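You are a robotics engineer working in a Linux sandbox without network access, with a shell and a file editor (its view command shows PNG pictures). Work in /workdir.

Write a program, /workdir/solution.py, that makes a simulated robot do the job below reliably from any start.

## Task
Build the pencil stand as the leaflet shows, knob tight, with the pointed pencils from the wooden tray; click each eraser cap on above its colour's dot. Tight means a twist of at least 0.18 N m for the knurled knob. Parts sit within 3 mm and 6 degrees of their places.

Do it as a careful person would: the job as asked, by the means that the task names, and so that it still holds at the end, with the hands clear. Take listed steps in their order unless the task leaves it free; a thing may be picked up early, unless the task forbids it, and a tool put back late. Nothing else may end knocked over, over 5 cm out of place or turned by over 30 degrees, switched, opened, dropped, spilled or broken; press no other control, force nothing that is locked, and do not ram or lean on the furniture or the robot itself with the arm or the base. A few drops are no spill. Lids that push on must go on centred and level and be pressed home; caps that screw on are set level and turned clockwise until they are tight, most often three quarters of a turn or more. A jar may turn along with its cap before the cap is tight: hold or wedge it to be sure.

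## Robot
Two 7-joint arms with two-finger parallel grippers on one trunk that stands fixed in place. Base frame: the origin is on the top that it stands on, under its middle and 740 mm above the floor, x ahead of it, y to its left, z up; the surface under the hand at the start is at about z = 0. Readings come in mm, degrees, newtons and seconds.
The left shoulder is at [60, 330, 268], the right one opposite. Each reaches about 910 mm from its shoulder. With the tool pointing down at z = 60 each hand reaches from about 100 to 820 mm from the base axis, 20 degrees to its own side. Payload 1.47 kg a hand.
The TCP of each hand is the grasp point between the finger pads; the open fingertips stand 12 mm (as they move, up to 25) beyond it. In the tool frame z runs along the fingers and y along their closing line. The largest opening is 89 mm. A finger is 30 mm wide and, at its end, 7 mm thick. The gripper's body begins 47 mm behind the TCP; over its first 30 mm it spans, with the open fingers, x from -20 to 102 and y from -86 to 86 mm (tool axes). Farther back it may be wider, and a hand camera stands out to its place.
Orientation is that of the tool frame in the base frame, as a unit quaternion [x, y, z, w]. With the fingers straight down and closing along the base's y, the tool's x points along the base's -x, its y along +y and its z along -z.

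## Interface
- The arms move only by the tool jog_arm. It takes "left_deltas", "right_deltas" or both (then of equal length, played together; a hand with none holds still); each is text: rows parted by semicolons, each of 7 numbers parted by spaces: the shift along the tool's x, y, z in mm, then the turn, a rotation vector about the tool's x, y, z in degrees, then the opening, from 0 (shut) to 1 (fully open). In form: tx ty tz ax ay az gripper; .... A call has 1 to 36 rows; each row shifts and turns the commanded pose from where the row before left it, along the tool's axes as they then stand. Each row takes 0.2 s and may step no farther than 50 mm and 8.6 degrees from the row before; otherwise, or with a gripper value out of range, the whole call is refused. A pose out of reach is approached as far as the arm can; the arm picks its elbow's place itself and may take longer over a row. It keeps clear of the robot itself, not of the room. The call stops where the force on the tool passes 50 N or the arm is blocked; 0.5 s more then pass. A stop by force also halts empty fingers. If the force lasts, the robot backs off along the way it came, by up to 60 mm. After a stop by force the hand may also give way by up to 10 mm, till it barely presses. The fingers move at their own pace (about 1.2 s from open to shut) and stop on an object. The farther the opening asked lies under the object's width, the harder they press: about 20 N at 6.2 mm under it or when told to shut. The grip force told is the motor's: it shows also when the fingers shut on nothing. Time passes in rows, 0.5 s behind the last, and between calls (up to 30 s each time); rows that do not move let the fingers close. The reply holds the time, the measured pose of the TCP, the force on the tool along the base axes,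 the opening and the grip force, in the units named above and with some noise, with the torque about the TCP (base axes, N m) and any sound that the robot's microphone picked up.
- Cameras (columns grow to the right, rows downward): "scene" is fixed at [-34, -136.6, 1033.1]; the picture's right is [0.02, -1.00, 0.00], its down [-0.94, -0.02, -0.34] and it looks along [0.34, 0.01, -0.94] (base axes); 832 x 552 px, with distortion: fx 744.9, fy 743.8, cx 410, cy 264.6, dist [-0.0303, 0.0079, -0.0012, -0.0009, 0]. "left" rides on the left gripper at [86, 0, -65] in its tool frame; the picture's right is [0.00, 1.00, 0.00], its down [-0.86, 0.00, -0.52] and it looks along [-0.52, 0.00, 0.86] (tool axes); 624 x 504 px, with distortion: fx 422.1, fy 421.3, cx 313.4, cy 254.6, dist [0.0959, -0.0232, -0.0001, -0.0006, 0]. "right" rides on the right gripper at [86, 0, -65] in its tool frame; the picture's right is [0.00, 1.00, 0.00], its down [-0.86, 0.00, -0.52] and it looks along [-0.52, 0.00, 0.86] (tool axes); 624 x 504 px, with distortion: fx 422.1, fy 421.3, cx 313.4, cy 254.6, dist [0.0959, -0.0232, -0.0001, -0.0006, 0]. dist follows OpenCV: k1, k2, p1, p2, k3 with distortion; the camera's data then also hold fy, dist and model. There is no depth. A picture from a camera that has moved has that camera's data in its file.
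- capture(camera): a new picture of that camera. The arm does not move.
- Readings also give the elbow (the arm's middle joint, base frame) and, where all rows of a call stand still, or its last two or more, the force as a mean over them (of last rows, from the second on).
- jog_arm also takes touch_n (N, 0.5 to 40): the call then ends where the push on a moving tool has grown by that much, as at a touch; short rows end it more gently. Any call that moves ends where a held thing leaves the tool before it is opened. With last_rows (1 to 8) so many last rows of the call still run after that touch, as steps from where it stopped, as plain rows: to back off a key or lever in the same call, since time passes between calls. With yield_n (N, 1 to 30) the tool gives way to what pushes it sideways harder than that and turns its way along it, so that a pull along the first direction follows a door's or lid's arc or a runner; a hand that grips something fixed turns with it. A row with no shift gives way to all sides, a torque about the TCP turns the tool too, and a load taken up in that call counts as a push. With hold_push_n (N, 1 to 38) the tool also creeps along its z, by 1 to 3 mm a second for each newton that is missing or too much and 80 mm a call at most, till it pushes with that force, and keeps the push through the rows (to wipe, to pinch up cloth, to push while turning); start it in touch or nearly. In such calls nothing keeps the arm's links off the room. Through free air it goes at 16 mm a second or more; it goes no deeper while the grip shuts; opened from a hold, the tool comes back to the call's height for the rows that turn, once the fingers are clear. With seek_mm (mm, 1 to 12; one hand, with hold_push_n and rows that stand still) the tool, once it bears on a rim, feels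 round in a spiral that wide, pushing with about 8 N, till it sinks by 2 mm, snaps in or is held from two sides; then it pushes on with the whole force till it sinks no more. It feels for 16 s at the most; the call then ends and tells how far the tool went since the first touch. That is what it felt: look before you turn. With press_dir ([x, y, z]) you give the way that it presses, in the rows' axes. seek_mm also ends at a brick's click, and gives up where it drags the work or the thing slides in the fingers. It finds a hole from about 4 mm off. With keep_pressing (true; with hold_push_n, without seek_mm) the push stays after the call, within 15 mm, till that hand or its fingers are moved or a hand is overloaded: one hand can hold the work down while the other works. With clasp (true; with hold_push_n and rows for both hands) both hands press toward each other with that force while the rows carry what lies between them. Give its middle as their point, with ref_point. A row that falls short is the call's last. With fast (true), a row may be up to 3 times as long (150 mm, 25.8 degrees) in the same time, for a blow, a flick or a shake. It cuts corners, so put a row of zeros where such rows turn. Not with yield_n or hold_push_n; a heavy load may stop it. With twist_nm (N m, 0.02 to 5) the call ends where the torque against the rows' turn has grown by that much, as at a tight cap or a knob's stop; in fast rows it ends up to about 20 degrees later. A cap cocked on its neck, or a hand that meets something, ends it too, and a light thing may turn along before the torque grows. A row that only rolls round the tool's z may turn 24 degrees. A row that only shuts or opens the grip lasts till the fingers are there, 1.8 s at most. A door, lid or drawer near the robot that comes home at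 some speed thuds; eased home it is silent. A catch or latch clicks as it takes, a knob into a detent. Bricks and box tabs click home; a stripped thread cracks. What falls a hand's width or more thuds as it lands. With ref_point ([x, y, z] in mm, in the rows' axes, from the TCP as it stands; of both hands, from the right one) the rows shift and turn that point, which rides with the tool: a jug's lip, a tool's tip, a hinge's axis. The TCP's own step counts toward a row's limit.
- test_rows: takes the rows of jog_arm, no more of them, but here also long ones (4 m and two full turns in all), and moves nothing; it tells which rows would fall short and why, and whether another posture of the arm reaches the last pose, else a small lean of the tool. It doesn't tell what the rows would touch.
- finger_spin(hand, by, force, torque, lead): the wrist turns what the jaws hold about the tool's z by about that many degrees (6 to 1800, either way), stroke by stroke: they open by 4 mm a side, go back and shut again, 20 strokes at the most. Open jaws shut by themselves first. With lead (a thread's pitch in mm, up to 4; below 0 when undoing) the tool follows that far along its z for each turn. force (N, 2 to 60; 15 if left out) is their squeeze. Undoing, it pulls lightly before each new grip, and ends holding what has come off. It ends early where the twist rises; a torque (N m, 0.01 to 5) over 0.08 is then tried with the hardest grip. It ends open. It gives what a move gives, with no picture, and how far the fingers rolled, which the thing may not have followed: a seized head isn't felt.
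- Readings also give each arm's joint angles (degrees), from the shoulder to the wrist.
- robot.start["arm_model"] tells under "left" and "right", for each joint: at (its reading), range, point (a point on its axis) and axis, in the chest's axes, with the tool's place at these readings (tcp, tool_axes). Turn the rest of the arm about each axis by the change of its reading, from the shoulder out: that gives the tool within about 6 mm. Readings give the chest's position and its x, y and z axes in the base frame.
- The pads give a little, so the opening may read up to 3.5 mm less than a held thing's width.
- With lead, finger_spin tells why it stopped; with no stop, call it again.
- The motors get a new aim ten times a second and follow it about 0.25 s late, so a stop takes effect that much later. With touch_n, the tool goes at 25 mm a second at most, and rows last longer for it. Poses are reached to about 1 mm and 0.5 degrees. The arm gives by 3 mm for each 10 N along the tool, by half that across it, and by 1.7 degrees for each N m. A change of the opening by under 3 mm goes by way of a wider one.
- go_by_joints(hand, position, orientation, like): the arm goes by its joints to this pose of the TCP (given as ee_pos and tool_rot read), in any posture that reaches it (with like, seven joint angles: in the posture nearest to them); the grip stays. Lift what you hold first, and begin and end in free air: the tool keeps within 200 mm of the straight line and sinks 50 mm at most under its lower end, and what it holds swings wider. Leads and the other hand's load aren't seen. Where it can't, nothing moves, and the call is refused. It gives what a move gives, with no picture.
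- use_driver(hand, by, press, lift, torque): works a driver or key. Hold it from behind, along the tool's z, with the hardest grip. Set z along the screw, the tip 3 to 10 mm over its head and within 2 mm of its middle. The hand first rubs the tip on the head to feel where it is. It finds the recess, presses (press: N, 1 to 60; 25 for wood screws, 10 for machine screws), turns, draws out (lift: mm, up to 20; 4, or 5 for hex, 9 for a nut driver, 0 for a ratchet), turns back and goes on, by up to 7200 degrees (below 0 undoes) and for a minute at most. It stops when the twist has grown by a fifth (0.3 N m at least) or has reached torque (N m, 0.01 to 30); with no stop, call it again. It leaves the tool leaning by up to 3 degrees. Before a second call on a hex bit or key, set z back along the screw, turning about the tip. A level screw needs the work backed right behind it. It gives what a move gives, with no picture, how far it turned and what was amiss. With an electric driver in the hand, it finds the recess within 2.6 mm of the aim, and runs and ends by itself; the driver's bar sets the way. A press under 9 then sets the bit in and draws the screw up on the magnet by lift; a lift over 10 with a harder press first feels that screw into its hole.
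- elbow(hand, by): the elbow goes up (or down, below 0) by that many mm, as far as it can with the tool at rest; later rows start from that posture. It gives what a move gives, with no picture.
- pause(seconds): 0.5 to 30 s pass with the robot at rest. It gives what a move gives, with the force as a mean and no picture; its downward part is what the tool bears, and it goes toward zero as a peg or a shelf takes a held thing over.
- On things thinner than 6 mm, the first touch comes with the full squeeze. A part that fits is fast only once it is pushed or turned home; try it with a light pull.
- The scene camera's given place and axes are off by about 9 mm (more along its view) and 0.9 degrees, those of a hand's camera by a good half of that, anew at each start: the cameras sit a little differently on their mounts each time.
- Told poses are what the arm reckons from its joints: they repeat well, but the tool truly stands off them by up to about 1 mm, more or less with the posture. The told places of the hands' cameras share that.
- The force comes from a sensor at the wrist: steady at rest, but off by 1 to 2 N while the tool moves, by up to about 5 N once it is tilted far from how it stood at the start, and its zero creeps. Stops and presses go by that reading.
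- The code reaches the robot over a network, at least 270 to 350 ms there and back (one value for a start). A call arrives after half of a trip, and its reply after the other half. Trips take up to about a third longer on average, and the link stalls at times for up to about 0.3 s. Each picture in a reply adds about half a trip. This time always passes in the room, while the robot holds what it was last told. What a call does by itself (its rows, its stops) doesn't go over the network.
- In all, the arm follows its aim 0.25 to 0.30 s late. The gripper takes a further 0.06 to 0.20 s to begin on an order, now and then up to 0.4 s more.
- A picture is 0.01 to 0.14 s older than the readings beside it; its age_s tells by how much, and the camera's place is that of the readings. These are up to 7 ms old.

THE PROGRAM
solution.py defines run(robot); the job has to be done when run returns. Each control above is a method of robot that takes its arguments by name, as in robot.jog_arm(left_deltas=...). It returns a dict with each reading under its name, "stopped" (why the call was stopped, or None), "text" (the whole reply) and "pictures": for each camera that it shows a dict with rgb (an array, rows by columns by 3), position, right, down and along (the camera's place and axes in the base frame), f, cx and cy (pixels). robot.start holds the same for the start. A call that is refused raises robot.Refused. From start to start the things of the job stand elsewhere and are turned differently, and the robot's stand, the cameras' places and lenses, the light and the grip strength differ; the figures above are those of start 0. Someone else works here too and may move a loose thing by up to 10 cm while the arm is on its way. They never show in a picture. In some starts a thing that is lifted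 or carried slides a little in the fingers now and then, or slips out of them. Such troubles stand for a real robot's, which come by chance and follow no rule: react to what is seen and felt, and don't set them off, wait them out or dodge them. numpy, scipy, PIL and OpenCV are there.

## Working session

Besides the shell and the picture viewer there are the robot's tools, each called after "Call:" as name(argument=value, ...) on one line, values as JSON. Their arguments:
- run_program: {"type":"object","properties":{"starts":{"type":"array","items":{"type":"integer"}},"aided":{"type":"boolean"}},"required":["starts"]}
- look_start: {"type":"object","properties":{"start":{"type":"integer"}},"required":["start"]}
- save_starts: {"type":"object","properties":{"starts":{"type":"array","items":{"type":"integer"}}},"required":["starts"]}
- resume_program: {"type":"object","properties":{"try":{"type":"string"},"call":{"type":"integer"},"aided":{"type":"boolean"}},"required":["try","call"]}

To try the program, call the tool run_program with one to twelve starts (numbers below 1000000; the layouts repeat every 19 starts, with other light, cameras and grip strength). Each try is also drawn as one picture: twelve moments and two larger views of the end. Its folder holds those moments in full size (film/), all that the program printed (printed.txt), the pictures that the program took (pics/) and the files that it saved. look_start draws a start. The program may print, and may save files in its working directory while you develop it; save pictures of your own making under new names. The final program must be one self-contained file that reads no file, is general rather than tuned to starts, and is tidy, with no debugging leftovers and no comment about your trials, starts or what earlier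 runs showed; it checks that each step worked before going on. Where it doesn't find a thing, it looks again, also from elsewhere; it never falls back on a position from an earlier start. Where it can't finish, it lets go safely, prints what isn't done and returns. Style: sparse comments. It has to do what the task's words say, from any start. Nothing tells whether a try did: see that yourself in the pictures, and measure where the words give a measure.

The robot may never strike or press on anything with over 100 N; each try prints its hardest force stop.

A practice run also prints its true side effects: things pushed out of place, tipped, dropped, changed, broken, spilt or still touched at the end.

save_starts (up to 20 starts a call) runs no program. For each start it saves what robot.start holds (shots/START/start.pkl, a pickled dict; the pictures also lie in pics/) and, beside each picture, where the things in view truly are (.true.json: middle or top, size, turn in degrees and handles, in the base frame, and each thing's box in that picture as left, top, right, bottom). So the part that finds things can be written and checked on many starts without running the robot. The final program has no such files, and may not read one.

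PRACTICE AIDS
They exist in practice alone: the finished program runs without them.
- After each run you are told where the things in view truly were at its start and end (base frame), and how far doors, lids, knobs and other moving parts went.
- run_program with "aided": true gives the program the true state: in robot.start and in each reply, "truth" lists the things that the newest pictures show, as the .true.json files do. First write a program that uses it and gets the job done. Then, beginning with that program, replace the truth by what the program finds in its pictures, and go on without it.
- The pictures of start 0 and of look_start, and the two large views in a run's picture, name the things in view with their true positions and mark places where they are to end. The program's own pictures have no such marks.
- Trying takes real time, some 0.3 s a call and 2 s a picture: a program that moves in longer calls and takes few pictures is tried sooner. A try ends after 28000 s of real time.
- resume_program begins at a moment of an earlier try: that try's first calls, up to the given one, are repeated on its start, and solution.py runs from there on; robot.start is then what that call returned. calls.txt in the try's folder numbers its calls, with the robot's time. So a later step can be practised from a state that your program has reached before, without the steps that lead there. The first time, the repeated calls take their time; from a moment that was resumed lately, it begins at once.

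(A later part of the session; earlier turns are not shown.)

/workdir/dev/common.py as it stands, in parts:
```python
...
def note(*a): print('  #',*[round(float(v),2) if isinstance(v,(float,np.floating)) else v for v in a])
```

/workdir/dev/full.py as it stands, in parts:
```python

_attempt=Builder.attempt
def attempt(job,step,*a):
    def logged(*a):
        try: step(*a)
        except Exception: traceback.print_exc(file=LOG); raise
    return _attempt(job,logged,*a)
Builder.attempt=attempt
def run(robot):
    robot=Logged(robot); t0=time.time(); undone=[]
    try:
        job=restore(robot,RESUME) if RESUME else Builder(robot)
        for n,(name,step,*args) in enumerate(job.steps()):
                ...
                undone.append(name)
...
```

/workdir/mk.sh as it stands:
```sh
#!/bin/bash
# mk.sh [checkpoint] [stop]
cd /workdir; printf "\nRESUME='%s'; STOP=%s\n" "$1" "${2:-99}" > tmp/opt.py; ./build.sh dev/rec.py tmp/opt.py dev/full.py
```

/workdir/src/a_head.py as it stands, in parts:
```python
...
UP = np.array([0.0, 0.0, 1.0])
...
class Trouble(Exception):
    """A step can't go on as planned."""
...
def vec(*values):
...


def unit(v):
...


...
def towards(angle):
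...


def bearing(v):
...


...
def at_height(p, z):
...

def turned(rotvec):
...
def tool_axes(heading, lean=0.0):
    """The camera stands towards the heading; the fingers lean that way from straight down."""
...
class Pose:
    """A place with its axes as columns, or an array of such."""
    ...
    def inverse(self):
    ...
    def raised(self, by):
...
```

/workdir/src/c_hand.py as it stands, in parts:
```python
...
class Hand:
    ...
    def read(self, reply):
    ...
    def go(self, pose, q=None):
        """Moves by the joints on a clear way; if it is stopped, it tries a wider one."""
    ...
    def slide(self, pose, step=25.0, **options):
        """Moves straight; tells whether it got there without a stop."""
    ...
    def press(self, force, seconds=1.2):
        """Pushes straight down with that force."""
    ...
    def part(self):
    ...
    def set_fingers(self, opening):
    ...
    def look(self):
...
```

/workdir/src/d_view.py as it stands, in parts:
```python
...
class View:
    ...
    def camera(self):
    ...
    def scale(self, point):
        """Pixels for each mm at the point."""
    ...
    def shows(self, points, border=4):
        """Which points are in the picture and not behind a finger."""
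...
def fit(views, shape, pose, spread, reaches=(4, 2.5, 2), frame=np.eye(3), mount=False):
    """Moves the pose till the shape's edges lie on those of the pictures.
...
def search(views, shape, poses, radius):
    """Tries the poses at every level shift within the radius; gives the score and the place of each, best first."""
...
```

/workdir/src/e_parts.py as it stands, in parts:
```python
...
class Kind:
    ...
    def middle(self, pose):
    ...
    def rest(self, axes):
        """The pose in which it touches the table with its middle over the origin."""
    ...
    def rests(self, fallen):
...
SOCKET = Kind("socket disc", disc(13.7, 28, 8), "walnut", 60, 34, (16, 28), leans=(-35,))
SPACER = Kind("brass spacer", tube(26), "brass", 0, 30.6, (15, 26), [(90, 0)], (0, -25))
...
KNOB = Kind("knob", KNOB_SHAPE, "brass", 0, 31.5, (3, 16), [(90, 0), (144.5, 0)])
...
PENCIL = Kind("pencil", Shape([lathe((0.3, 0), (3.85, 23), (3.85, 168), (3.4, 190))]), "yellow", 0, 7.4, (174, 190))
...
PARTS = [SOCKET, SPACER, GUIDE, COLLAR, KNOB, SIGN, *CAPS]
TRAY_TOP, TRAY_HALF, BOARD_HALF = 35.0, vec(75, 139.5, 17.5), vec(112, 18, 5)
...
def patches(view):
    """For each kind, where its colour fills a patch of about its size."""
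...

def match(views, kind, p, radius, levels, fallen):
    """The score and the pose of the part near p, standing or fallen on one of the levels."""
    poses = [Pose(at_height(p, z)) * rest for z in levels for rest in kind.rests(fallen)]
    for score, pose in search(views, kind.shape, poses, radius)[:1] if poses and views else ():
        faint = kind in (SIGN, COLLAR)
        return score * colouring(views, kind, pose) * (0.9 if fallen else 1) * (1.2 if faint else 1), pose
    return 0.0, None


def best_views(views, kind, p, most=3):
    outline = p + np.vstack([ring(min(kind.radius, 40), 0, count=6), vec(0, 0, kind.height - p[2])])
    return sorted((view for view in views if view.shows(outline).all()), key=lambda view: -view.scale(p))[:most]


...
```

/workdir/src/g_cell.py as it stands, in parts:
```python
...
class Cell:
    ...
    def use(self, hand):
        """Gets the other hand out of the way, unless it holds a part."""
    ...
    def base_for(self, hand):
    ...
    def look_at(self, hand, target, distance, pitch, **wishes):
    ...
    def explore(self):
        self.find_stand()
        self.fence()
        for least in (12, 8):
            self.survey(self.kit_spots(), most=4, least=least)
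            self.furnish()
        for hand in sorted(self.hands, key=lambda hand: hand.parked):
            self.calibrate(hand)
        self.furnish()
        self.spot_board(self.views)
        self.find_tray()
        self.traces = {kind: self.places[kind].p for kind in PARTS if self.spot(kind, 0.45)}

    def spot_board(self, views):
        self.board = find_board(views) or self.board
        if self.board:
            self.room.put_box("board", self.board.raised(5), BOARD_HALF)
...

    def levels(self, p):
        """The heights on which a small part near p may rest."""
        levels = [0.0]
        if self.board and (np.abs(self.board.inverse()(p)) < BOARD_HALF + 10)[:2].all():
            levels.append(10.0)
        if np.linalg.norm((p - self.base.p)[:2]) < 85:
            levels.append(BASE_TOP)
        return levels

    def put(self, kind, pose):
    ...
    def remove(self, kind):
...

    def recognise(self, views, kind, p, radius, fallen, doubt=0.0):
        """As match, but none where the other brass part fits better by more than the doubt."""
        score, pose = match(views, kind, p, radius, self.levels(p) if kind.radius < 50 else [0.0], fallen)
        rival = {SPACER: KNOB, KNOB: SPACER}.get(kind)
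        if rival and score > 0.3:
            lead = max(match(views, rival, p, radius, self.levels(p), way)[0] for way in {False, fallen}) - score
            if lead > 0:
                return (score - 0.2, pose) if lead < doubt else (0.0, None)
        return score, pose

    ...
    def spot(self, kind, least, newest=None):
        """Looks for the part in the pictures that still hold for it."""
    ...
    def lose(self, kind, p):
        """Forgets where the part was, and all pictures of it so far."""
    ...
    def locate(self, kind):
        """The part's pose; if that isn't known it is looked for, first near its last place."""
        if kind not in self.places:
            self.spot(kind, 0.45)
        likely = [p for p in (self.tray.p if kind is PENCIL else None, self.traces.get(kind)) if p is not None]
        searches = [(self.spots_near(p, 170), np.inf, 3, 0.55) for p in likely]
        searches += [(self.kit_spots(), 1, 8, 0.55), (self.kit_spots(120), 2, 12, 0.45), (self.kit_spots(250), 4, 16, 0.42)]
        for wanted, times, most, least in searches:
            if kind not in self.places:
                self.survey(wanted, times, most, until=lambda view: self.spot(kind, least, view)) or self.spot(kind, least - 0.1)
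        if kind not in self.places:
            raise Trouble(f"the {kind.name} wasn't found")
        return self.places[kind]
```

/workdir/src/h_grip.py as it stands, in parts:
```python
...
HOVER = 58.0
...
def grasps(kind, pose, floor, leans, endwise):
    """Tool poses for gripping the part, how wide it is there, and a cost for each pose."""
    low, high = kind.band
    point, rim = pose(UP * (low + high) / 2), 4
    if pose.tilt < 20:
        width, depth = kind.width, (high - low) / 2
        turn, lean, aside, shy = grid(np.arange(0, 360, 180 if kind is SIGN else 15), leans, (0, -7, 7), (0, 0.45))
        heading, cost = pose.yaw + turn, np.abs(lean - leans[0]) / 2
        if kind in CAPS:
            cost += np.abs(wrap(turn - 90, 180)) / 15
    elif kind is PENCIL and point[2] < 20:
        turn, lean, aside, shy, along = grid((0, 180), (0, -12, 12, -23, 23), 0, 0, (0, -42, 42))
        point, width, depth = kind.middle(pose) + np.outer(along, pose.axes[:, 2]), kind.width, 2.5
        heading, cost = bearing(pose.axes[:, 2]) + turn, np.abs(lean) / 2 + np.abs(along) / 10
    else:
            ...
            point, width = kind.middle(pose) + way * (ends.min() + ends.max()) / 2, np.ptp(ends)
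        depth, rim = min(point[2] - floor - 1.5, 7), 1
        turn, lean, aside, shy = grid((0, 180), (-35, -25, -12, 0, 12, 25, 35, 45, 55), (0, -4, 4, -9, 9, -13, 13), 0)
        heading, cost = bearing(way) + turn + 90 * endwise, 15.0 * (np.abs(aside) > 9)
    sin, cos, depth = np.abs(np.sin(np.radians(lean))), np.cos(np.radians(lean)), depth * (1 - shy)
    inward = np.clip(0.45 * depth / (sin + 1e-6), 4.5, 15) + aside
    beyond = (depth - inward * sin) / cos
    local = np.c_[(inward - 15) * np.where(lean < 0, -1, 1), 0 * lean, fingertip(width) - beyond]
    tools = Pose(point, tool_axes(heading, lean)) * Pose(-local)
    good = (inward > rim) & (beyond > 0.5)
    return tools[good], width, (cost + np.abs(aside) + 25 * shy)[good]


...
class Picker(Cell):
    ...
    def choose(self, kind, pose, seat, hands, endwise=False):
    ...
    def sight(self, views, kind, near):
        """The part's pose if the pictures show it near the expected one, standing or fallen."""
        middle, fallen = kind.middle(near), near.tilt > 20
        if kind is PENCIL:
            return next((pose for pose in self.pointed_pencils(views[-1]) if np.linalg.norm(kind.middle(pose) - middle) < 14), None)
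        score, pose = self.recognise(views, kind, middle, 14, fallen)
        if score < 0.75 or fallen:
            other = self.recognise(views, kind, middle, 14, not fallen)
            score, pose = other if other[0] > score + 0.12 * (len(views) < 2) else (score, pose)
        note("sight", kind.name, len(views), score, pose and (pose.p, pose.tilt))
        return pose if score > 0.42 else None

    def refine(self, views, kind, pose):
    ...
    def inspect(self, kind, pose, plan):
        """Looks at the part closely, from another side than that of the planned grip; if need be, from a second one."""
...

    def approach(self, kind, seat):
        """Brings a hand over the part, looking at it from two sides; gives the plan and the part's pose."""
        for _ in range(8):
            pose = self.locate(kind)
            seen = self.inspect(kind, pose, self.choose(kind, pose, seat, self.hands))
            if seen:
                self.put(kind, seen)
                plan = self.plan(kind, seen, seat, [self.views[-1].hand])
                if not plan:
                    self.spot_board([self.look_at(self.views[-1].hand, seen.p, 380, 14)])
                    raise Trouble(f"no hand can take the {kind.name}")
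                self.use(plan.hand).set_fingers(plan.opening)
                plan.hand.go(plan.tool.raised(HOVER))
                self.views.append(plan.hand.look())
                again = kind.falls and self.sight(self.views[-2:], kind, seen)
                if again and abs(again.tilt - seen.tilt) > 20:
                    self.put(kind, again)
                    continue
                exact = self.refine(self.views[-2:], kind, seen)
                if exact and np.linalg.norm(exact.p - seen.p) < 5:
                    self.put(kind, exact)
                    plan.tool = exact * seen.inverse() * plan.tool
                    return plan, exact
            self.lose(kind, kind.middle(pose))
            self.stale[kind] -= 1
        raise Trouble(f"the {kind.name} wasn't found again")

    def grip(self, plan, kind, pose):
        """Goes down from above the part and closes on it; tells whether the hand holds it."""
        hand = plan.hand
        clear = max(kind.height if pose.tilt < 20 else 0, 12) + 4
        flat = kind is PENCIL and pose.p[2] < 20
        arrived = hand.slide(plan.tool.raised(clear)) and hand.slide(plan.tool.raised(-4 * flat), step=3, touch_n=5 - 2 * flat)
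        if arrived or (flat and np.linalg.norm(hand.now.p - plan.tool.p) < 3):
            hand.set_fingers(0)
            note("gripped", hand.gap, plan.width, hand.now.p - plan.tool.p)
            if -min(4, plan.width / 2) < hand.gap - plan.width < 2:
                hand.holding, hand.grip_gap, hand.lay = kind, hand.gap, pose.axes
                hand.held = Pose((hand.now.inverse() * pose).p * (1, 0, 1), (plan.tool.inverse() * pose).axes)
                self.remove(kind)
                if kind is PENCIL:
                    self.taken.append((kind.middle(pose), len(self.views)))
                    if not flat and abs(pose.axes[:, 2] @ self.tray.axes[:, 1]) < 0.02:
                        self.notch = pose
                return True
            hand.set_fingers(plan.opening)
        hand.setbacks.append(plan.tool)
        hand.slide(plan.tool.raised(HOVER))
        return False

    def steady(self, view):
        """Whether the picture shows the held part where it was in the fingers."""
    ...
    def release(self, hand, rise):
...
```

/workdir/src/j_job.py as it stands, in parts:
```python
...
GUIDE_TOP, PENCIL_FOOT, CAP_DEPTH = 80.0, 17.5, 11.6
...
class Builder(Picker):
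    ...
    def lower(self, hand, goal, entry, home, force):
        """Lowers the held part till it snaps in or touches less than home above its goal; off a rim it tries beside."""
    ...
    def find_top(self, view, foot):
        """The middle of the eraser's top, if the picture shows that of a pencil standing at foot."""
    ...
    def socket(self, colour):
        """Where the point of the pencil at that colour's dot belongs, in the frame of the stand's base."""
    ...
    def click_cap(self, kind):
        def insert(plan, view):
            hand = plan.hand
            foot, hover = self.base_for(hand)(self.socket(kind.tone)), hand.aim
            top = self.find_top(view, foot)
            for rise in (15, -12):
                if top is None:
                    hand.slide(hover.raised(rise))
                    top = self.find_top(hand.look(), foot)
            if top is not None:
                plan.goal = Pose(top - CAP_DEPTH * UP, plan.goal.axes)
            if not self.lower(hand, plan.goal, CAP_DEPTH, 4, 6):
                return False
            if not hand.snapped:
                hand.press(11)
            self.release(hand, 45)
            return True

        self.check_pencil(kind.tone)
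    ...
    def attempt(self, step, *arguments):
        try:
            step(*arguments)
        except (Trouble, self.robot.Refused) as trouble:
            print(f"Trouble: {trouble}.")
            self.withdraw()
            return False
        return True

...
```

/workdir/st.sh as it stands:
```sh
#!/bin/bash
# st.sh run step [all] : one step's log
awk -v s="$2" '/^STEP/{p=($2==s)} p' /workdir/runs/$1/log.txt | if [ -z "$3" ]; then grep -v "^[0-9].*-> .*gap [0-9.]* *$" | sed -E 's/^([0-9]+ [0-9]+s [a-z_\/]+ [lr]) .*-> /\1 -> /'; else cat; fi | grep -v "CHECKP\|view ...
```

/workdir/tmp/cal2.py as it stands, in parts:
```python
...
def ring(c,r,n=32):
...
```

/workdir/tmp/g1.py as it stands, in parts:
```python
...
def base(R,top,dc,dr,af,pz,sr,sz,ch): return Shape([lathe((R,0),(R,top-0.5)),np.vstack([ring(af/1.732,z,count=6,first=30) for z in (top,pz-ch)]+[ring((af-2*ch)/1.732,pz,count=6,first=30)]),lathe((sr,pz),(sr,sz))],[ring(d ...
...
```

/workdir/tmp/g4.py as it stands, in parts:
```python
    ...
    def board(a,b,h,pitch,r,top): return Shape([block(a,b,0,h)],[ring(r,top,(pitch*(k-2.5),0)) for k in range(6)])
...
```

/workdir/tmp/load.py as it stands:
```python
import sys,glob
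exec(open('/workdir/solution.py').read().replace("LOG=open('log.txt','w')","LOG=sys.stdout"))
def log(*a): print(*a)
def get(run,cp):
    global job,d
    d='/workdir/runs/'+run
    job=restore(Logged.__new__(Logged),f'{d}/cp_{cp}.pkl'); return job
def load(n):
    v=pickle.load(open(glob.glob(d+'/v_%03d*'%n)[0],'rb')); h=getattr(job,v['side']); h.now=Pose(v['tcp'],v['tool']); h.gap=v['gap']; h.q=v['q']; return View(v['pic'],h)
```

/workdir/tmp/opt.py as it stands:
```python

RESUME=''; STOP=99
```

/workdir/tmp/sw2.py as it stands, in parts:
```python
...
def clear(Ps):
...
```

```bash
cd /workdir; cat > tmp/t1.py <<'EOF'
exec(open('/workdir/tmp/load.py').read())
import time
get('050_start19019',1)
k=SOCKET; p=vec(190,58,14)
V={n:load(n) for n in (22,23,24,25,26,27)}
for ns in [(22,),(23,),(25,),(26,),(27,),(23,24),(22,23),(26,27)]:
    vs=[V[n] for n in ns]
    s,pose=match(vs,k,p,14,[0.0],False)
    a,sup=fit(vs,k.shape,pose,(3,3,0.4*len(vs)**2,0,0,8),reaches=(6,3,2))
    t=time.time()
    b,sup2=fit(vs,k.shape,pose,(6,6,4,6,6,8),reaches=(14,10,6,3,2))
    t1=time.time()
    poses=[Pose(at_height(p,0))*k.rest(turned(tilt*towards(w))@turned(UP*pose.yaw)) for tilt in (4,8,12) for w in range(0,360,30)]
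    s3,c=search(vs,k.shape,poses,14)[0]
    c2,sup3=fit(vs,k.shape,c,(3,3,1,3,3,8),reaches=(6,3,2))
    print(ns,round(s,2),round(sup,2),'|',k.middle(b),round(b.tilt,1),round(sup2,2),round(t1-t,1),'|',round(s3,2),k.middle(c2),round(c2.tilt,1),round(bearing(c2.axes[:,2])),round(c2.yaw,1),round(sup3,2),round(time.time()-t1,1))
EOF
python3 tmp/t1.py
```

```text
(22,) 0.34 0.34 | [189.72  59.57  20.82] 6.6 0.93 0.0 | 0.61 [189.68  59.6   20.77] 6.6 -84 41.1 0.93 0.2
(23,) 0.45 0.37 | [189.54  59.36  20.15] 6.9 0.91 0.0 | 0.68 [189.53  59.38  20.21] 7.0 -84 41.0 0.91 0.2
(25,) 0.73 0.57 | [189.74  59.3   20.93] 7.0 1.0 0.0 | 0.85 [189.68  59.13  20.36] 6.9 -86 41.0 1.0 0.1
(26,) 0.42 0.28 | [189.35  59.61  20.8 ] 6.8 0.91 0.0 | 0.61 [189.28  59.61  20.73] 6.8 -84 41.0 0.91 0.3
(27,) 0.43 0.39 | [189.55  59.53  21.  ] 6.5 0.96 0.1 | 0.84 [189.55  59.51  21.03] 6.5 -85 40.9 0.96 0.4
(23, 24) 0.26 0.17 | [189.53  59.48  20.08] 6.7 0.66 0.1 | 0.47 [189.53  59.49  20.09] 6.7 -84 41.1 0.66 1.7
(22, 23) 0.3 0.25 | [189.5   59.59  20.59] 6.9 0.9 0.1 | 0.7 [189.5   59.59  20.59] 6.9 -84 41.0 0.9 0.5
(26, 27) 0.32 0.28 | [189.51  59.57  20.93] 6.7 0.91 0.1 | 0.83 [189.51  59.57  20.94] 6.7 -84 41.0 0.91 0.5
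```

```bash
cd /workdir; rm -rf tmp/src_v2b; cp -r src tmp/src_v2b; cat > tmp/ed.py <<'EOF'
def sub(f,a,b):
    p='/workdir/src/'+f; t=open(p).read(); assert t.count(a)==1,(f,a,t.count(a)); open(p,'w').write(t.replace(a,b))
EOF
cat > tmp/e1.py <<'EOF'
exec(open('/workdir/tmp/ed.py').read())
sub('e_parts.py','''def match(views, kind, p, radius, levels, fallen):
    """The score and the pose of the part near p, standing or fallen on one of the levels."""
    poses = [Pose(at_height(p, z)) * rest for z in levels for rest in kind.rests(fallen)]
''','''def match(views, kind, p, radius, fallen):
    """The score and the pose of the part near p and on its level, standing or fallen."""
    poses = [Pose(p) * rest for rest in kind.rests(fallen)]
''')
sub('e_parts.py','''def best_views(views, kind, p, most=3):
    outline = p + np.vstack([ring(min(kind.radius, 40), 0, count=6), vec(0, 0, kind.height - p[2])])
    return sorted((view for view in views if view.shows(outline).all()), key=lambda view: -view.scale(p))[:most]
''','''def propped(views, kind, flat):
    """The pose of a disc that rests on something, if the pictures show it so near the flat pose."""
    slopes = [turned(tilt * towards(way)) @ flat.axes for tilt in (0.1, 6, 12, 18) for way in range(0, 360, 30)]
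    for _, near in search(views, kind.shape, [flat * Pose(np.zeros(3), flat.axes.T) * kind.rest(axes) for axes in slopes], 20)[:1]:
        pose, support = fit(views, kind.shape, near, (6, 6, 5, 5, 5, 8), reaches=(14, 10, 6, 3, 2))
        note("propped", kind.middle(pose), pose.tilt, support)
        if support > 0.65 and pose.tilt < 20 and pose.p[2] > 2.5:
            return pose
    return None


def best_views(views, kind, p):
    """The closest pictures of the place; if two show the part's colour there, it was hidden in those that don't."""
    outline = p + np.vstack([ring(min(kind.radius, 40), 0, count=6), vec(0, 0, kind.height - p[2])])
    views = [view for view in views if view.shows(outline).all()]
    agreeing = [view for view in views if (np.linalg.norm(patches(view)[kind] - p, axis=1) < 12).any()]
    return sorted(agreeing if len(agreeing) > 1 else views, key=lambda view: -view.scale(p))[:3]
''')
sub('e_parts.py','''[flat * Pose(np.zeros(3), flat.axes.T) * kind.rest(axes) for axes in slopes]''','''[Pose(flat.p) * kind.rest(axes) for axes in slopes]''')
sub('g_cell.py','''        self.traces = {kind: self.places[kind].p for kind in PARTS if self.spot(kind, 0.45)}
''','''        self.traces = {kind: self.places[kind].p for kind in PARTS if self.spot(kind, 0.45)}
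        for kind in PARTS:
            with suppress(Trouble):
                self.traces[kind] = self.locate(kind).p
''')
sub('g_cell.py','''    def levels(self, p):
        """The heights on which a small part near p may rest."""
        levels = [0.0]
        if self.board and (np.abs(self.board.inverse()(p)) < BOARD_HALF + 10)[:2].all():
            levels.append(10.0)
        if np.linalg.norm((p - self.base.p)[:2]) < 85:
''','''    def levels(self, p, margin=15):
        """The heights on which a small part within the margin of p may rest."""
        levels = [0.0]
        if self.board and (np.abs(self.board.inverse()(p)) < BOARD_HALF + margin)[:2].all():
            levels.append(10.0)
        if np.linalg.norm((p - self.base.p)[:2]) < 75 + margin:
''')
sub('g_cell.py','''    def recognise(self, views, kind, p, radius, fallen, doubt=0.0):
        """As match, but none where the other brass part fits better by more than the doubt."""
        score, pose = match(views, kind, p, radius, self.levels(p) if kind.radius < 50 else [0.0], fallen)
        rival = {SPACER: KNOB, KNOB: SPACER}.get(kind)
        if rival and score > 0.3:
            lead = max(match(views, rival, p, radius, self.levels(p), way)[0] for way in {False, fallen}) - score
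''','''    def resting(self, views, kind, p, radius, fallen):
        """The best match on any level near p; one that would float or be sunk in something counts less."""
        best = 0.0, None
        for z in self.levels(p) if kind.radius < 50 else [0.0]:
            score, pose = match(views, kind, at_height(p, z), radius, fallen)
            if pose and kind.radius < 50 and z != self.levels(kind.middle(pose), 0)[-1]:
                score *= 0.8
            best = (score, pose) if score > best[0] else best
        return best

    def recognise(self, views, kind, p, radius, fallen, doubt=0.0):
        """As resting, but none where the other brass part fits better by more than the doubt."""
        score, pose = self.resting(views, kind, p, radius, fallen)
        rival = {SPACER: KNOB, KNOB: SPACER}.get(kind)
        if rival and score > 0.3:
            lead = max(self.resting(views, rival, p, radius, way)[0] for way in {False, fallen}) - score
''')
sub('g_cell.py','''raise Trouble(f"the {kind.name} wasn't found")''','''raise Trouble(f"the {kind.name} wasn't found within reach")''')
sub('h_grip.py','''    point, rim = pose(UP * (low + high) / 2), 4
    if pose.tilt < 20:
        width, depth = kind.width, (high - low) / 2
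''','''    point, rim, slope = pose(UP * (low + high) / 2), 4, np.eye(3)
    if pose.tilt < 20:
        width, depth, slope = kind.width, (high - low) / 2, turned(pose.tilt * unit(np.cross(UP, pose.axes[:, 2])))
''')
sub('h_grip.py','''Pose(point, tool_axes(heading, lean)) * Pose(-local)''','''Pose(point, slope @ tool_axes(heading, lean)) * Pose(-local)''')
sub('h_grip.py','''        return pose if score > 0.42 else None
''','''        if kind.radius > 50 and 0.15 < score < 0.7:
            return propped(views, kind, pose) or (pose if score > 0.42 else None)
        return pose if score > 0.42 else None
''')
t=open('/workdir/src/h_grip.py').read()
a=t.index('    def approach(self'); b=t.index('    def grip(self')
t=t[:a]+'''    def hover(self, kind, pose, seat, hand):
        """Plans a grip and takes a picture from above it; without one, it looks whether the peg board has moved."""
        self.put(kind, pose)
        plan = self.plan(kind, pose, seat, [hand])
        if plan:
            self.use(plan.hand).set_fingers(plan.opening)
            plan.hand.go(plan.tool.raised(HOVER))
            self.views.append(plan.hand.look())
        else:
            self.views.append(self.look_at(hand, pose.p, 330, 14, unlike=[self.views[-1].tool]))
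            self.spot_board(self.views[-1:])
        return plan

    def approach(self, kind, seat):
        """Brings a hand over the part, looking at it from two sides; gives the plan and the part's pose."""
        for _ in range(8):
            pose = self.locate(kind)
            seen = self.inspect(kind, pose, self.choose(kind, pose, seat, self.hands))
            first = self.views[-1]
            for _ in range(3 if seen else 0):
                plan = self.hover(kind, seen, seat, first.hand)
                views = [first, self.views[-1]]
                again = kind.falls and self.sight(views, kind, seen)
                if again and (abs(again.tilt - seen.tilt) > 20 or abs(kind.middle(again) - kind.middle(seen))[2] > 6):
                    seen = self.refine(views, kind, again) or again
                elif plan:
                    exact = self.refine(views, kind, seen)
                    if not exact or np.linalg.norm(exact.p - seen.p) > 5:
                        break
                    self.put(kind, exact)
                    plan.tool = exact * seen.inverse() * plan.tool
                    return plan, exact
            self.lose(kind, kind.middle(pose))
            self.stale[kind] -= 1
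        raise Trouble(f"no hand can take the {kind.name}")

'''+t[b:]
open('/workdir/src/h_grip.py','w').write(t)
sub('h_grip.py','''hand.holding, hand.grip_gap, hand.lay = kind, hand.gap, pose.axes
''','''hand.holding, hand.grip_gap, hand.lay = kind, hand.gap, pose.axes if pose.tilt > 20 else np.eye(3)
''')
sub('j_job.py','''            foot, hover = self.base_for(hand)(self.socket(kind.tone)), hand.aim
            top = self.find_top(view, foot)
            for rise in (15, -12):
                if top is None:
                    hand.slide(hover.raised(rise))
                    top = self.find_top(hand.look(), foot)
            if top is not None:
                plan.goal = Pose(top - CAP_DEPTH * UP, plan.goal.axes)
            if not self.lower(hand, plan.goal, CAP_DEPTH, 4, 6):
                return False
            if not hand.snapped:
                hand.press(11)
            self.release(hand, 45)
            return True
''','''            foot, hover, posture = self.base_for(hand)(self.socket(kind.tone)), hand.aim, hand.q
            top, tools = foot + PENCIL.height * UP, [view.tool]
            # A nearly level look doesn't tell how far off the eraser is.
            seen = self.find_top(view, foot) if unit(view.camera()[0] - top)[2] > 0.4 else None
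            while seen is None and len(tools) < 3:
                view = self.look_at(hand, top, 150, 35, unlike=tools[1:])
                seen, tools = self.find_top(view, foot), [*tools, view.tool]
            if len(tools) > 1:
                hand.go(hover, posture)
                if not self.steady(hand.look()):
                    return False
            plan.goal = Pose((top if seen is None else seen) - CAP_DEPTH * UP, plan.goal.axes)
            if not self.lower(hand, plan.goal, CAP_DEPTH, 4, 6):
                return False
            if not hand.snapped:
                hand.press(11)
            if not hand.snapped and hand.part().p[2] < plan.goal.p[2] - 4:
                return False
            self.release(hand, 45)
            return True
''')
sub('j_job.py','''            print(f"Trouble: {trouble}.")
''','''            print(f"Trouble: {trouble}.")
            self.refuted.clear()
''')
EOF
python3 tmp/e1.py; ./mk.sh "" 99; grep -n "match(" src/*.py; cat build.sh; grep -n "CHECKPOINT 19\|CHECKPOINT 1 " runs/050_start190{19,21,29}/log.txt
```

```text
src/e_parts.py:99:def match(views, kind, p, radius, fallen):
src/g_cell.py:275:            score, pose = match(views, kind, at_height(p, z), radius, fallen)
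#!/bin/bash
cd /workdir; cat src/[a-z]_*.py "$@" > solution.py; python3 -m py_compile solution.py
runs/050_start19019/log.txt:73:CHECKPOINT 1 72
runs/050_start19021/log.txt:66:CHECKPOINT 1 64
runs/050_start19021/log.txt:728:CHECKPOINT 19 613
runs/050_start19029/log.txt:73:CHECKPOINT 1 72
runs/050_start19029/log.txt:743:CHECKPOINT 19 634
```

```bash
cd /workdir; cat > tmp/e1.py <<'EOF'
exec(open('/workdir/tmp/ed.py').read())
sub('g_cell.py','''        self.traces = {kind: self.places[kind].p for kind in PARTS if self.spot(kind, 0.45)}
''','')
EOF
python3 tmp/e1.py; ./mk.sh "" 99; cat > tmp/t2.py <<'EOF'
exec(open('/workdir/tmp/load.py').read())
import re,time
run=sys.argv[1]
get(run,1)
old={m[0]:(float(m[1]),np.array(m[2].split(','),float)) for m in re.findall(r'# spot (\D+) \d+ (\S+) \(array\(\[([^\]]*)',open(d+'/log.txt').read().split('STEP 1 ')[0])}
out=[]
def note(*a):
    if a[0]=='spot': out.append(a)
for k in PARTS: job.remove(k)
job.traces={}
t=time.process_time()
for k in PARTS: job.spot(k,0.45)
print(run,'%.0fs'%(time.process_time()-t),' '.join('%s %.2f>%.2f%s'%(a[1].split()[0],old[a[1]][0],a[3],'' if a[4] and np.linalg.norm(a[4][0]-old[a[1]][1])<4 else ' MOVED %s %s'%(old[a[1]][1],a[4])) for a in out))
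EOF
nproc; for r in runs/050_start*; do echo $(basename $r); done | xargs -P 4 -n1 python3 tmp/t2.py
```

```text
2
050_start19023 99s socket 0.75>0.75 brass 0.79>0.78 guide 0.63>0.63 top 0.98>0.99 knob 0.75>0.75 sign 0.80>0.80 red 0.92>0.92 orange 0.80>0.80 green 0.92>0.92 blue 0.91>0.90 purple 0.89>0.88 pink 0.66>0.66
050_start19019 124s socket 0.75>0.74 brass 0.81>0.81 guide 0.84>0.89 top 0.94>0.94 knob 0.84>0.84 sign 0.70>0.80 red 0.87>0.87 orange 0.75>0.77 green 0.90>0.90 blue 0.91>0.91 purple 0.38>0.84 pink 0.71>0.71
050_start19001 143s socket 0.84>0.84 brass 0.87>0.87 guide 0.76>0.76 top 0.71>1.00 knob 0.79>0.79 sign 0.86>0.86 red 0.80>0.80 orange 0.73>0.73 green 0.83>0.83 blue 0.83>0.83 purple 0.82>0.82 pink 0.60>0.60
050_start19021 148s socket 0.75>0.72 brass 0.78>0.81 guide 0.84>0.84 top 0.70>0.70 knob 0.71>0.71 sign 0.77>0.77 red 0.83>0.83 orange 0.71>0.71 green 0.57>0.75 blue 0.84>0.84 purple 0.66>0.66 pink 0.52>0.51
050_start19024 112s socket 0.65>0.79 brass 0.80>0.80 guide 0.86>0.86 top 0.93>0.93 knob 0.69>0.69 sign 0.75>0.75 red 0.81>0.81 orange 0.82>0.82 green 0.90>0.90 blue 0.72>0.72 purple 0.80>0.80 pink 0.59>0.59
050_start19025 111s socket 0.71>0.71 brass 0.81>0.81 guide 0.71>0.71 top 0.69>0.69 knob 0.67>0.67 sign 0.88>0.88 red 0.88>0.88 orange 0.77>0.77 green 0.82>0.82 blue 0.84>0.84 purple 0.63>0.63 pink 0.60>0.60
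050_start19026 89s socket 0.87>0.87 brass 0.82>0.82 guide 0.89>0.89 top 0.96>0.96 knob 0.82>0.82 sign 0.90>0.90 red 0.82>0.82 orange 0.88>0.88 green 0.94>0.94 blue 0.88>0.88 purple 0.87>0.87 pink 0.75>0.75
Still running in the background as job /tmp/bash_jobs.1000/24781a6f59d3 (pid 4825).
```

```bash
cd /workdir; tail -5 /tmp/bash_jobs.1000/24781a6f59d3/stdout; export OMP_NUM_THREADS=1 OPENBLAS_NUM_THREADS=1; time python3 tmp/t2.py 050_start19026; grep "^STEP 1 " runs/050_start19026/log.txt
```

```text
050_start19027 175s socket 0.67>0.68 brass 0.76>0.76 guide 0.88>0.88 top 0.52>0.52 knob 0.70>0.70 sign 0.65>0.66 red 0.71>0.71 orange 0.73>0.73 green 0.78>0.78 blue 0.84>0.84 purple 0.86>0.86 pink 0.67>0.67
050_start19028 102s socket 0.67>0.67 brass 0.71>0.71 guide 0.79>0.79 top 0.74>0.74 knob 0.82>0.82 sign 0.88>0.88 red 0.69>0.69 orange 0.77>0.77 green 0.77>0.77 blue 0.82>0.82 purple 0.77>0.76 pink 0.70>0.70
050_start19032 115s socket 0.73>0.73 brass 0.79>0.79 guide 0.74>0.74 top 0.96>0.96 knob 0.75>0.75 sign 0.74>0.74 red 0.86>0.86 orange 0.84>0.84 green 0.79>0.79 blue 0.83>0.83 purple 0.77>0.77 pink 0.71>0.71
050_start19029 113s socket 0.73>0.73 brass 0.83>0.84 guide 0.62>0.62 top 0.80>0.80 knob 0.77>0.77 sign 0.82>0.82 red 0.87>0.87 orange 0.77>0.77 green 0.80>0.80 blue 0.87>0.87 purple 0.89>0.89 pink 0.63>0.63
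050_start19035 77s socket 0.75>0.77 brass 0.79>0.79 guide 0.87>0.87 top 0.77>0.77 knob 0.73>0.73 sign 0.91>0.91 red 0.85>0.85 orange 0.83>0.83 green 0.87>0.88 blue 0.90>0.90 purple 0.79>0.79 pink 0.78>0.78
050_start19026 28s socket 0.87>0.87 brass 0.82>0.82 guide 0.89>0.89 top 0.96>0.96 knob 0.82>0.82 sign 0.90>0.90 red 0.82>0.82 orange 0.88>0.88 green 0.94>0.94 blue 0.88>0.88 purple 0.87>0.87 pink 0.75>0.75
STEP 1 socket disc real 326 cpu 47
real	0m28.355s
user	0m27.530s
sys	0m0.876s
```

```bash
cd /workdir; sed -n '632,637p' runs/050_start19029/calls.txt | cut -c1-100; sed -n '611,615p' runs/050_start19021/calls.txt | cut -c1-100;  sed -n '94,98p' runs/050_start19019/calls.txt | cut -c1-100; ./mk.sh /workdir/runs/050_start19029/cp_19.pkl 99
```

```text
632 1291.8 s jog_arm
633 1293.1 s pause
634 1293.4 s capture
635 1295.0 s pause
636 1295.3 s capture
637 1298.9 s go_by_joints
611 1226.6 s jog_arm
612 1227.9 s pause
613 1228.2 s capture
614 1229.8 s pause
615 1230.1 s capture
94 201.1 s jog_arm
95 203.4 s jog_arm
96 204.9 s jog_arm
97 207.3 s jog_arm
98 209.9 s go_by_joints
```

Call:
resume_program(try="050_start19029", call=634, aided=true)

```text
start 19029: the program ran to its end; ended at 1440 s after 88 calls; force stops 0; side effects: none; picture: runs/051_start19029/film.png
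truly, at the start (base frame, mm): socket disc middle [290.0, 61.0, 14.0], turned -89.0 degrees; brass spacer middle [482.0, -96.0, 13.0], turned 153.0 degrees; top collar middle [564.0, 222.0, 10.0], turned 84.0 degrees; pointed pencil middle [266.0, -294.0, 35.0], turned -161.0 degrees; pointed pencil middle [279.0, -324.0, 35.0], turned 19.0 degrees; pointed pencil middle [299.0, -384.0, 35.0], turned -161.0 degrees; pointed pencil middle [308.0, -415.0, 35.0], turned -161.0 degrees; pointed pencil middle [331.0, -475.0, 34.0], turned 19.0 degrees; pointed pencil middle [338.0, -506.0, 35.0], turned -161.0 degrees; knurled knob middle [355.0, 170.0, 13.0], turned 102.0 degrees; small sign middle [560.0, 328.0, 20.0], turned 102.0 degrees; eraser cap middle [429.0, -158.0, 13.0], turned 116.0 degrees; eraser cap middle [285.0, 156.0, 13.0], turned -168.0 degrees; eraser cap middle [546.0, 146.0, 13.0], turned -75.0 degrees; eraser cap middle [360.0, -221.0, 13.0], turned 170.0 degrees; eraser cap middle [386.0, 17.0, 13.0], turned -15.0 degrees
truly, at the end (base frame, mm): socket disc middle [320.0, -95.0, 28.0], turned -90.0 degrees; guide disc middle [320.0, -95.0, 81.0], turned -90.0 degrees; top collar middle [320.0, -96.0, 104.0], turned 39.0 degrees; pointed pencil middle [321.0, -52.0, 113.0], turned -75.0 degrees; pointed pencil middle [360.0, -117.0, 113.0], turned 148.0 degrees; pointed pencil middle [322.0, -139.0, 113.0], turned 120.0 degrees; pointed pencil middle [281.0, -74.0, 113.0], turned -60.0 degrees; pointed pencil middle [357.0, -72.0, 113.0], turned 165.0 degrees; pointed pencil middle [284.0, -116.0, 113.0], turned -151.0 degrees; knurled knob middle [320.0, -95.0, 126.0], turned 48.0 degrees; small sign middle [320.0, -95.0, 150.0], turned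 90.0 degrees; eraser cap middle [325.0, -138.0, 210.0], turned 89.0 degrees; eraser cap middle [362.0, -118.0, 210.0], turned 91.0 degrees; eraser cap middle [355.0, -70.0, 210.0], turned -89.0 degrees; eraser cap middle [322.0, -52.0, 210.0], turned 92.0 degrees; eraser cap middle [280.0, -74.0, 210.0], turned -91.0 degrees
undone []
```

```bash
cd /workdir; ./st.sh 051_start19029 19 | head -50; ./mk.sh /workdir/runs/050_start19021/cp_19.pkl 99
```

```text
STEP 19 pink cap real 0 cpu 1
 # top 0.7 0.85 [1.98 -0.13 190. ] 18.59 0.44
 TRUE pencil [283.0, -117.0, 113.0] yaw -151.0 tilt 0 err [0.3 -0. 0.5]
 # sight pink cap 1 0.61 (([519.69, 151.63, 6.3 ]), 89.99999999999999)
 # refined pink cap [507.26 155.27 6.18] -103.29 90.0 0.84
 TRUE pink cap [355.0, -70.0, 210.0] yaw -89.0 tilt 1 err [-152.3 -225.3 203.8]
 # plan ('right', 'Seat', 28.8)
 # sight pink cap 2 0.65 (([495.73, 155.17, 10.42]), 109.0)
 # refined pink cap [507.47 155.3 6.31] -101.04 90.0 0.5
 TRUE pink cap [355.0, -70.0, 210.0] yaw -89.0 tilt 1 err [-152.5 -225.3 203.7]
 # gripped 12.8 12.8 [-0.43 -0.07 -0.23]
 # in hand [-0.58 0.73 -0.94] shift 2.01 support 0.5 12.8
 TRUE held pink cap [355.0, -70.0, 210.0] yaw -89.0 tilt 1 err [-153. -225.3 145.6] tool [-4.7 250.6 -180.5] SLIP
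 # PUT DOWN [370. 80.19 6.3 ] 90.0
660 1342s put_down/slide r -> [369.8, 80.7, 29.9] F [0.4, 0.3, 0.9] Tz -0.11 gap 12.8 stopped in row 21 (right hand): TOUCH
 # sight pink cap 1 0.56 (([362.17, 91.92, 6.3 ]), 89.99999999999999)
 # refined pink cap [369.64 80.44 6.38] 34.41 90.0 0.83
 TRUE pink cap [322.0, -52.0, 210.0] yaw 92.0 tilt 1 err [-47.6 -132.4 203.6]
 # plan ('right', 'Seat', 29.5)
 # sight pink cap 2 0.58 (([364.55, 93.43, 10.42]), 109.0)
 # refined pink cap [369.63 80.57 6.42] 34.09 90.0 0.3
 TRUE pink cap [322.0, -52.0, 210.0] yaw 92.0 tilt 1 err [-47.6 -132.6 203.6]
 # spot pink cap 1 0.0 None
 # spot pink cap 3 0.78 (([367.05, 80.59, 6.3 ]), 89.99999999999999)
 # sight pink cap 1 0.59 (([365.97, 93.67, 10.42]), 109.0)
 # refined pink cap [369.11 81.07 5.99] 16.87 109.0 0.68
 TRUE pink cap [322.0, -52.0, 210.0] yaw 92.0 tilt 1 err [-47.1 -133.1 204. ]
 # plan ('right', 'Seat', 47.0)
 # sight pink cap 2 0.58 (([365.16, 93. , 10.42]), 109.0)
 # refined pink cap [368.71 81.49 5.8 ] 21.43 109.0 0.67
 TRUE pink cap [322.0, -52.0, 210.0] yaw 92.0 tilt 1 err [-46.7 -133.5 204.2]
 # gripped 12.4 12.8 [-0.08 -0.45 -0.17]
 # in hand [1.35 0.04 -2.53] shift 0.71 support 0.96 12.4
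 TRUE held pink cap [322.0, -52.0, 210.0] yaw 92.0 tilt 1 err [-46.5 -134. 146.4] tool [-107.8 -92.5 -146.2] SLIP
REFUSED go_by_joints right {'position': [277.8, -130.9, 227.6], 'like': [-18.4, 2.6, 0.0, 175.2, 87.3, 109.1, 2.3]} it found no way there; nothing moved
 # in hand [-2.3 0.24 1.12] shift 0.51 support 0.87 12.4
 TRUE held pink cap [325.0, -138.0, 210.0] yaw 89.0 tilt 1 err [43.9 -21.2 -36.2] tool [31.2 -48. -20.4] SLIP
 # top 0.71 0.86 [2.06 -0.06 190. ] 18.85 0.42
 TRUE pencil [283.0, -117.0, 113.0] yaw -151.0 tilt 0 err [0.4 -0.2 0.5]
707 1421s go/swing r -> [256.5, -121.9, 238.2] F [0.2, -0.6, -0.1] Tz 0.06 gap 12.4 stopped (right hand): the arm was blocked (arm near the robot's body) | stops so far: 
708 1422s go/swing r -> [277.3, -136.7, 256.1] F [0.1, -0.4, -0.3] Tz 0.03 gap 12.4 | stops so far: 1
709 1424s go/swing r -> [278.2, -130.6, 227.5] F [0.3, -0.6, 0.1] Tz 0.08 gap 12.4 | stops so far: 1
 # in hand [-1.88 0.1 0.67] shift 0.53 support 0.83 12.4
 TRUE held pink cap [325.0, -138.0, 210.0] yaw 89.0 tilt 1 err [43.2 -21.3 -36.6] tool [31.3 -47.5 -20.7] SLIP
712 1426s lower/slide r -> [279.9, -130.7, 205.8] F [0.1, -0.4, -0.2] Tz 0.04 gap 12.4 | stops so far: 1
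713 1428s lower/slide r -> [279.3, -131.6, 205.9] F [0.0, -0.5, -0.2] Tz 0.03 gap 12.4 | stops so far: 1
714 1430s lower/slide r -> [280.1, -131.1, 190.9] F [0.2, -0.2, 0.9] Tz 0.07 gap 12.4 stopped in row 10 (right hand): TOUCH | heard: snap | stops so far: 1
 # lowered [0. 0. 0.] [0.29 -0.16 1.03] False True
715 1432s release/set_fingers r -> [279.9, -130.9, 190.8] F [0.3, -0.4, -0.2] Tz 0.06 gap 20.4 | stops so far: 1
716 1433s release/slide r -> [279.1, -130.4, 230.1] F [0.0, -0.6, -0.2] Tz 0.04 gap 20.4 | right hand out of reach, approached as far as the arm can: row 2 (row 2: the ar
```

Call:
resume_program(try="050_start19021", call=613, aided=true)

```text
start 19021: the program ran to its end; ended at 1281 s after 31 calls; force stops 0; side effects: none; picture: runs/052_start19021/film.png
truly, at the start (base frame, mm): socket disc middle [285.0, 270.0, 14.0], turned -90.0 degrees; brass spacer middle [454.0, -17.0, 13.0], turned -111.0 degrees; guide disc middle [324.0, 418.0, 13.0], turned -166.0 degrees; top collar middle [594.0, 411.0, 10.0], turned -92.0 degrees; pointed pencil middle [267.0, -32.0, 35.0], turned 169.0 degrees; pointed pencil middle [263.0, -64.0, 35.0], turned -11.0 degrees; pointed pencil middle [250.0, -127.0, 35.0], turned 169.0 degrees; pointed pencil middle [242.0, -158.0, 35.0], turned 169.0 degrees; pointed pencil middle [232.0, -221.0, 34.0], turned -11.0 degrees; pointed pencil middle [222.0, -251.0, 35.0], turned 169.0 degrees; knurled knob middle [397.0, -21.0, 13.0], turned 92.0 degrees; small sign middle [141.0, 110.0, 20.0], turned 171.0 degrees; eraser cap middle [422.0, 168.0, 13.0], turned 79.0 degrees; eraser cap middle [507.0, 397.0, 13.0], turned -58.0 degrees; eraser cap middle [481.0, 167.0, 13.0], turned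 -174.0 degrees; eraser cap middle [101.0, 424.0, 13.0], turned 102.0 degrees
truly, at the end (base frame, mm): socket disc middle [320.0, 105.0, 28.0], turned -30.0 degrees; guide disc middle [320.0, 105.0, 81.0], turned 150.0 degrees; top collar middle [319.0, 105.0, 104.0], turned -153.0 degrees; pointed pencil middle [283.0, 84.0, 113.0], turned 61.0 degrees; pointed pencil middle [360.0, 127.0, 113.0], turned 149.0 degrees; pointed pencil middle [281.0, 127.0, 113.0], turned 134.0 degrees; pointed pencil middle [319.0, 149.0, 113.0], turned 59.0 degrees; pointed pencil middle [358.0, 81.0, 113.0], turned 104.0 degrees; pointed pencil middle [320.0, 59.0, 113.0], turned 89.0 degrees; knurled knob middle [320.0, 105.0, 126.0], turned 48.0 degrees; small sign middle [320.0, 105.0, 150.0], turned -91.0 degrees; eraser cap middle [320.0, 58.0, 210.0], turned 93.0 degrees; eraser cap middle [358.0, 78.0, 210.0], turned -89.0 degrees; eraser cap middle [361.0, 127.0, 210.0], turned -91.0 degrees; eraser cap middle [317.0, 148.0, 210.0], turned -90.0 degrees; eraser cap middle [279.0, 127.0, 210.0], turned 91.0 degrees
undone []
```

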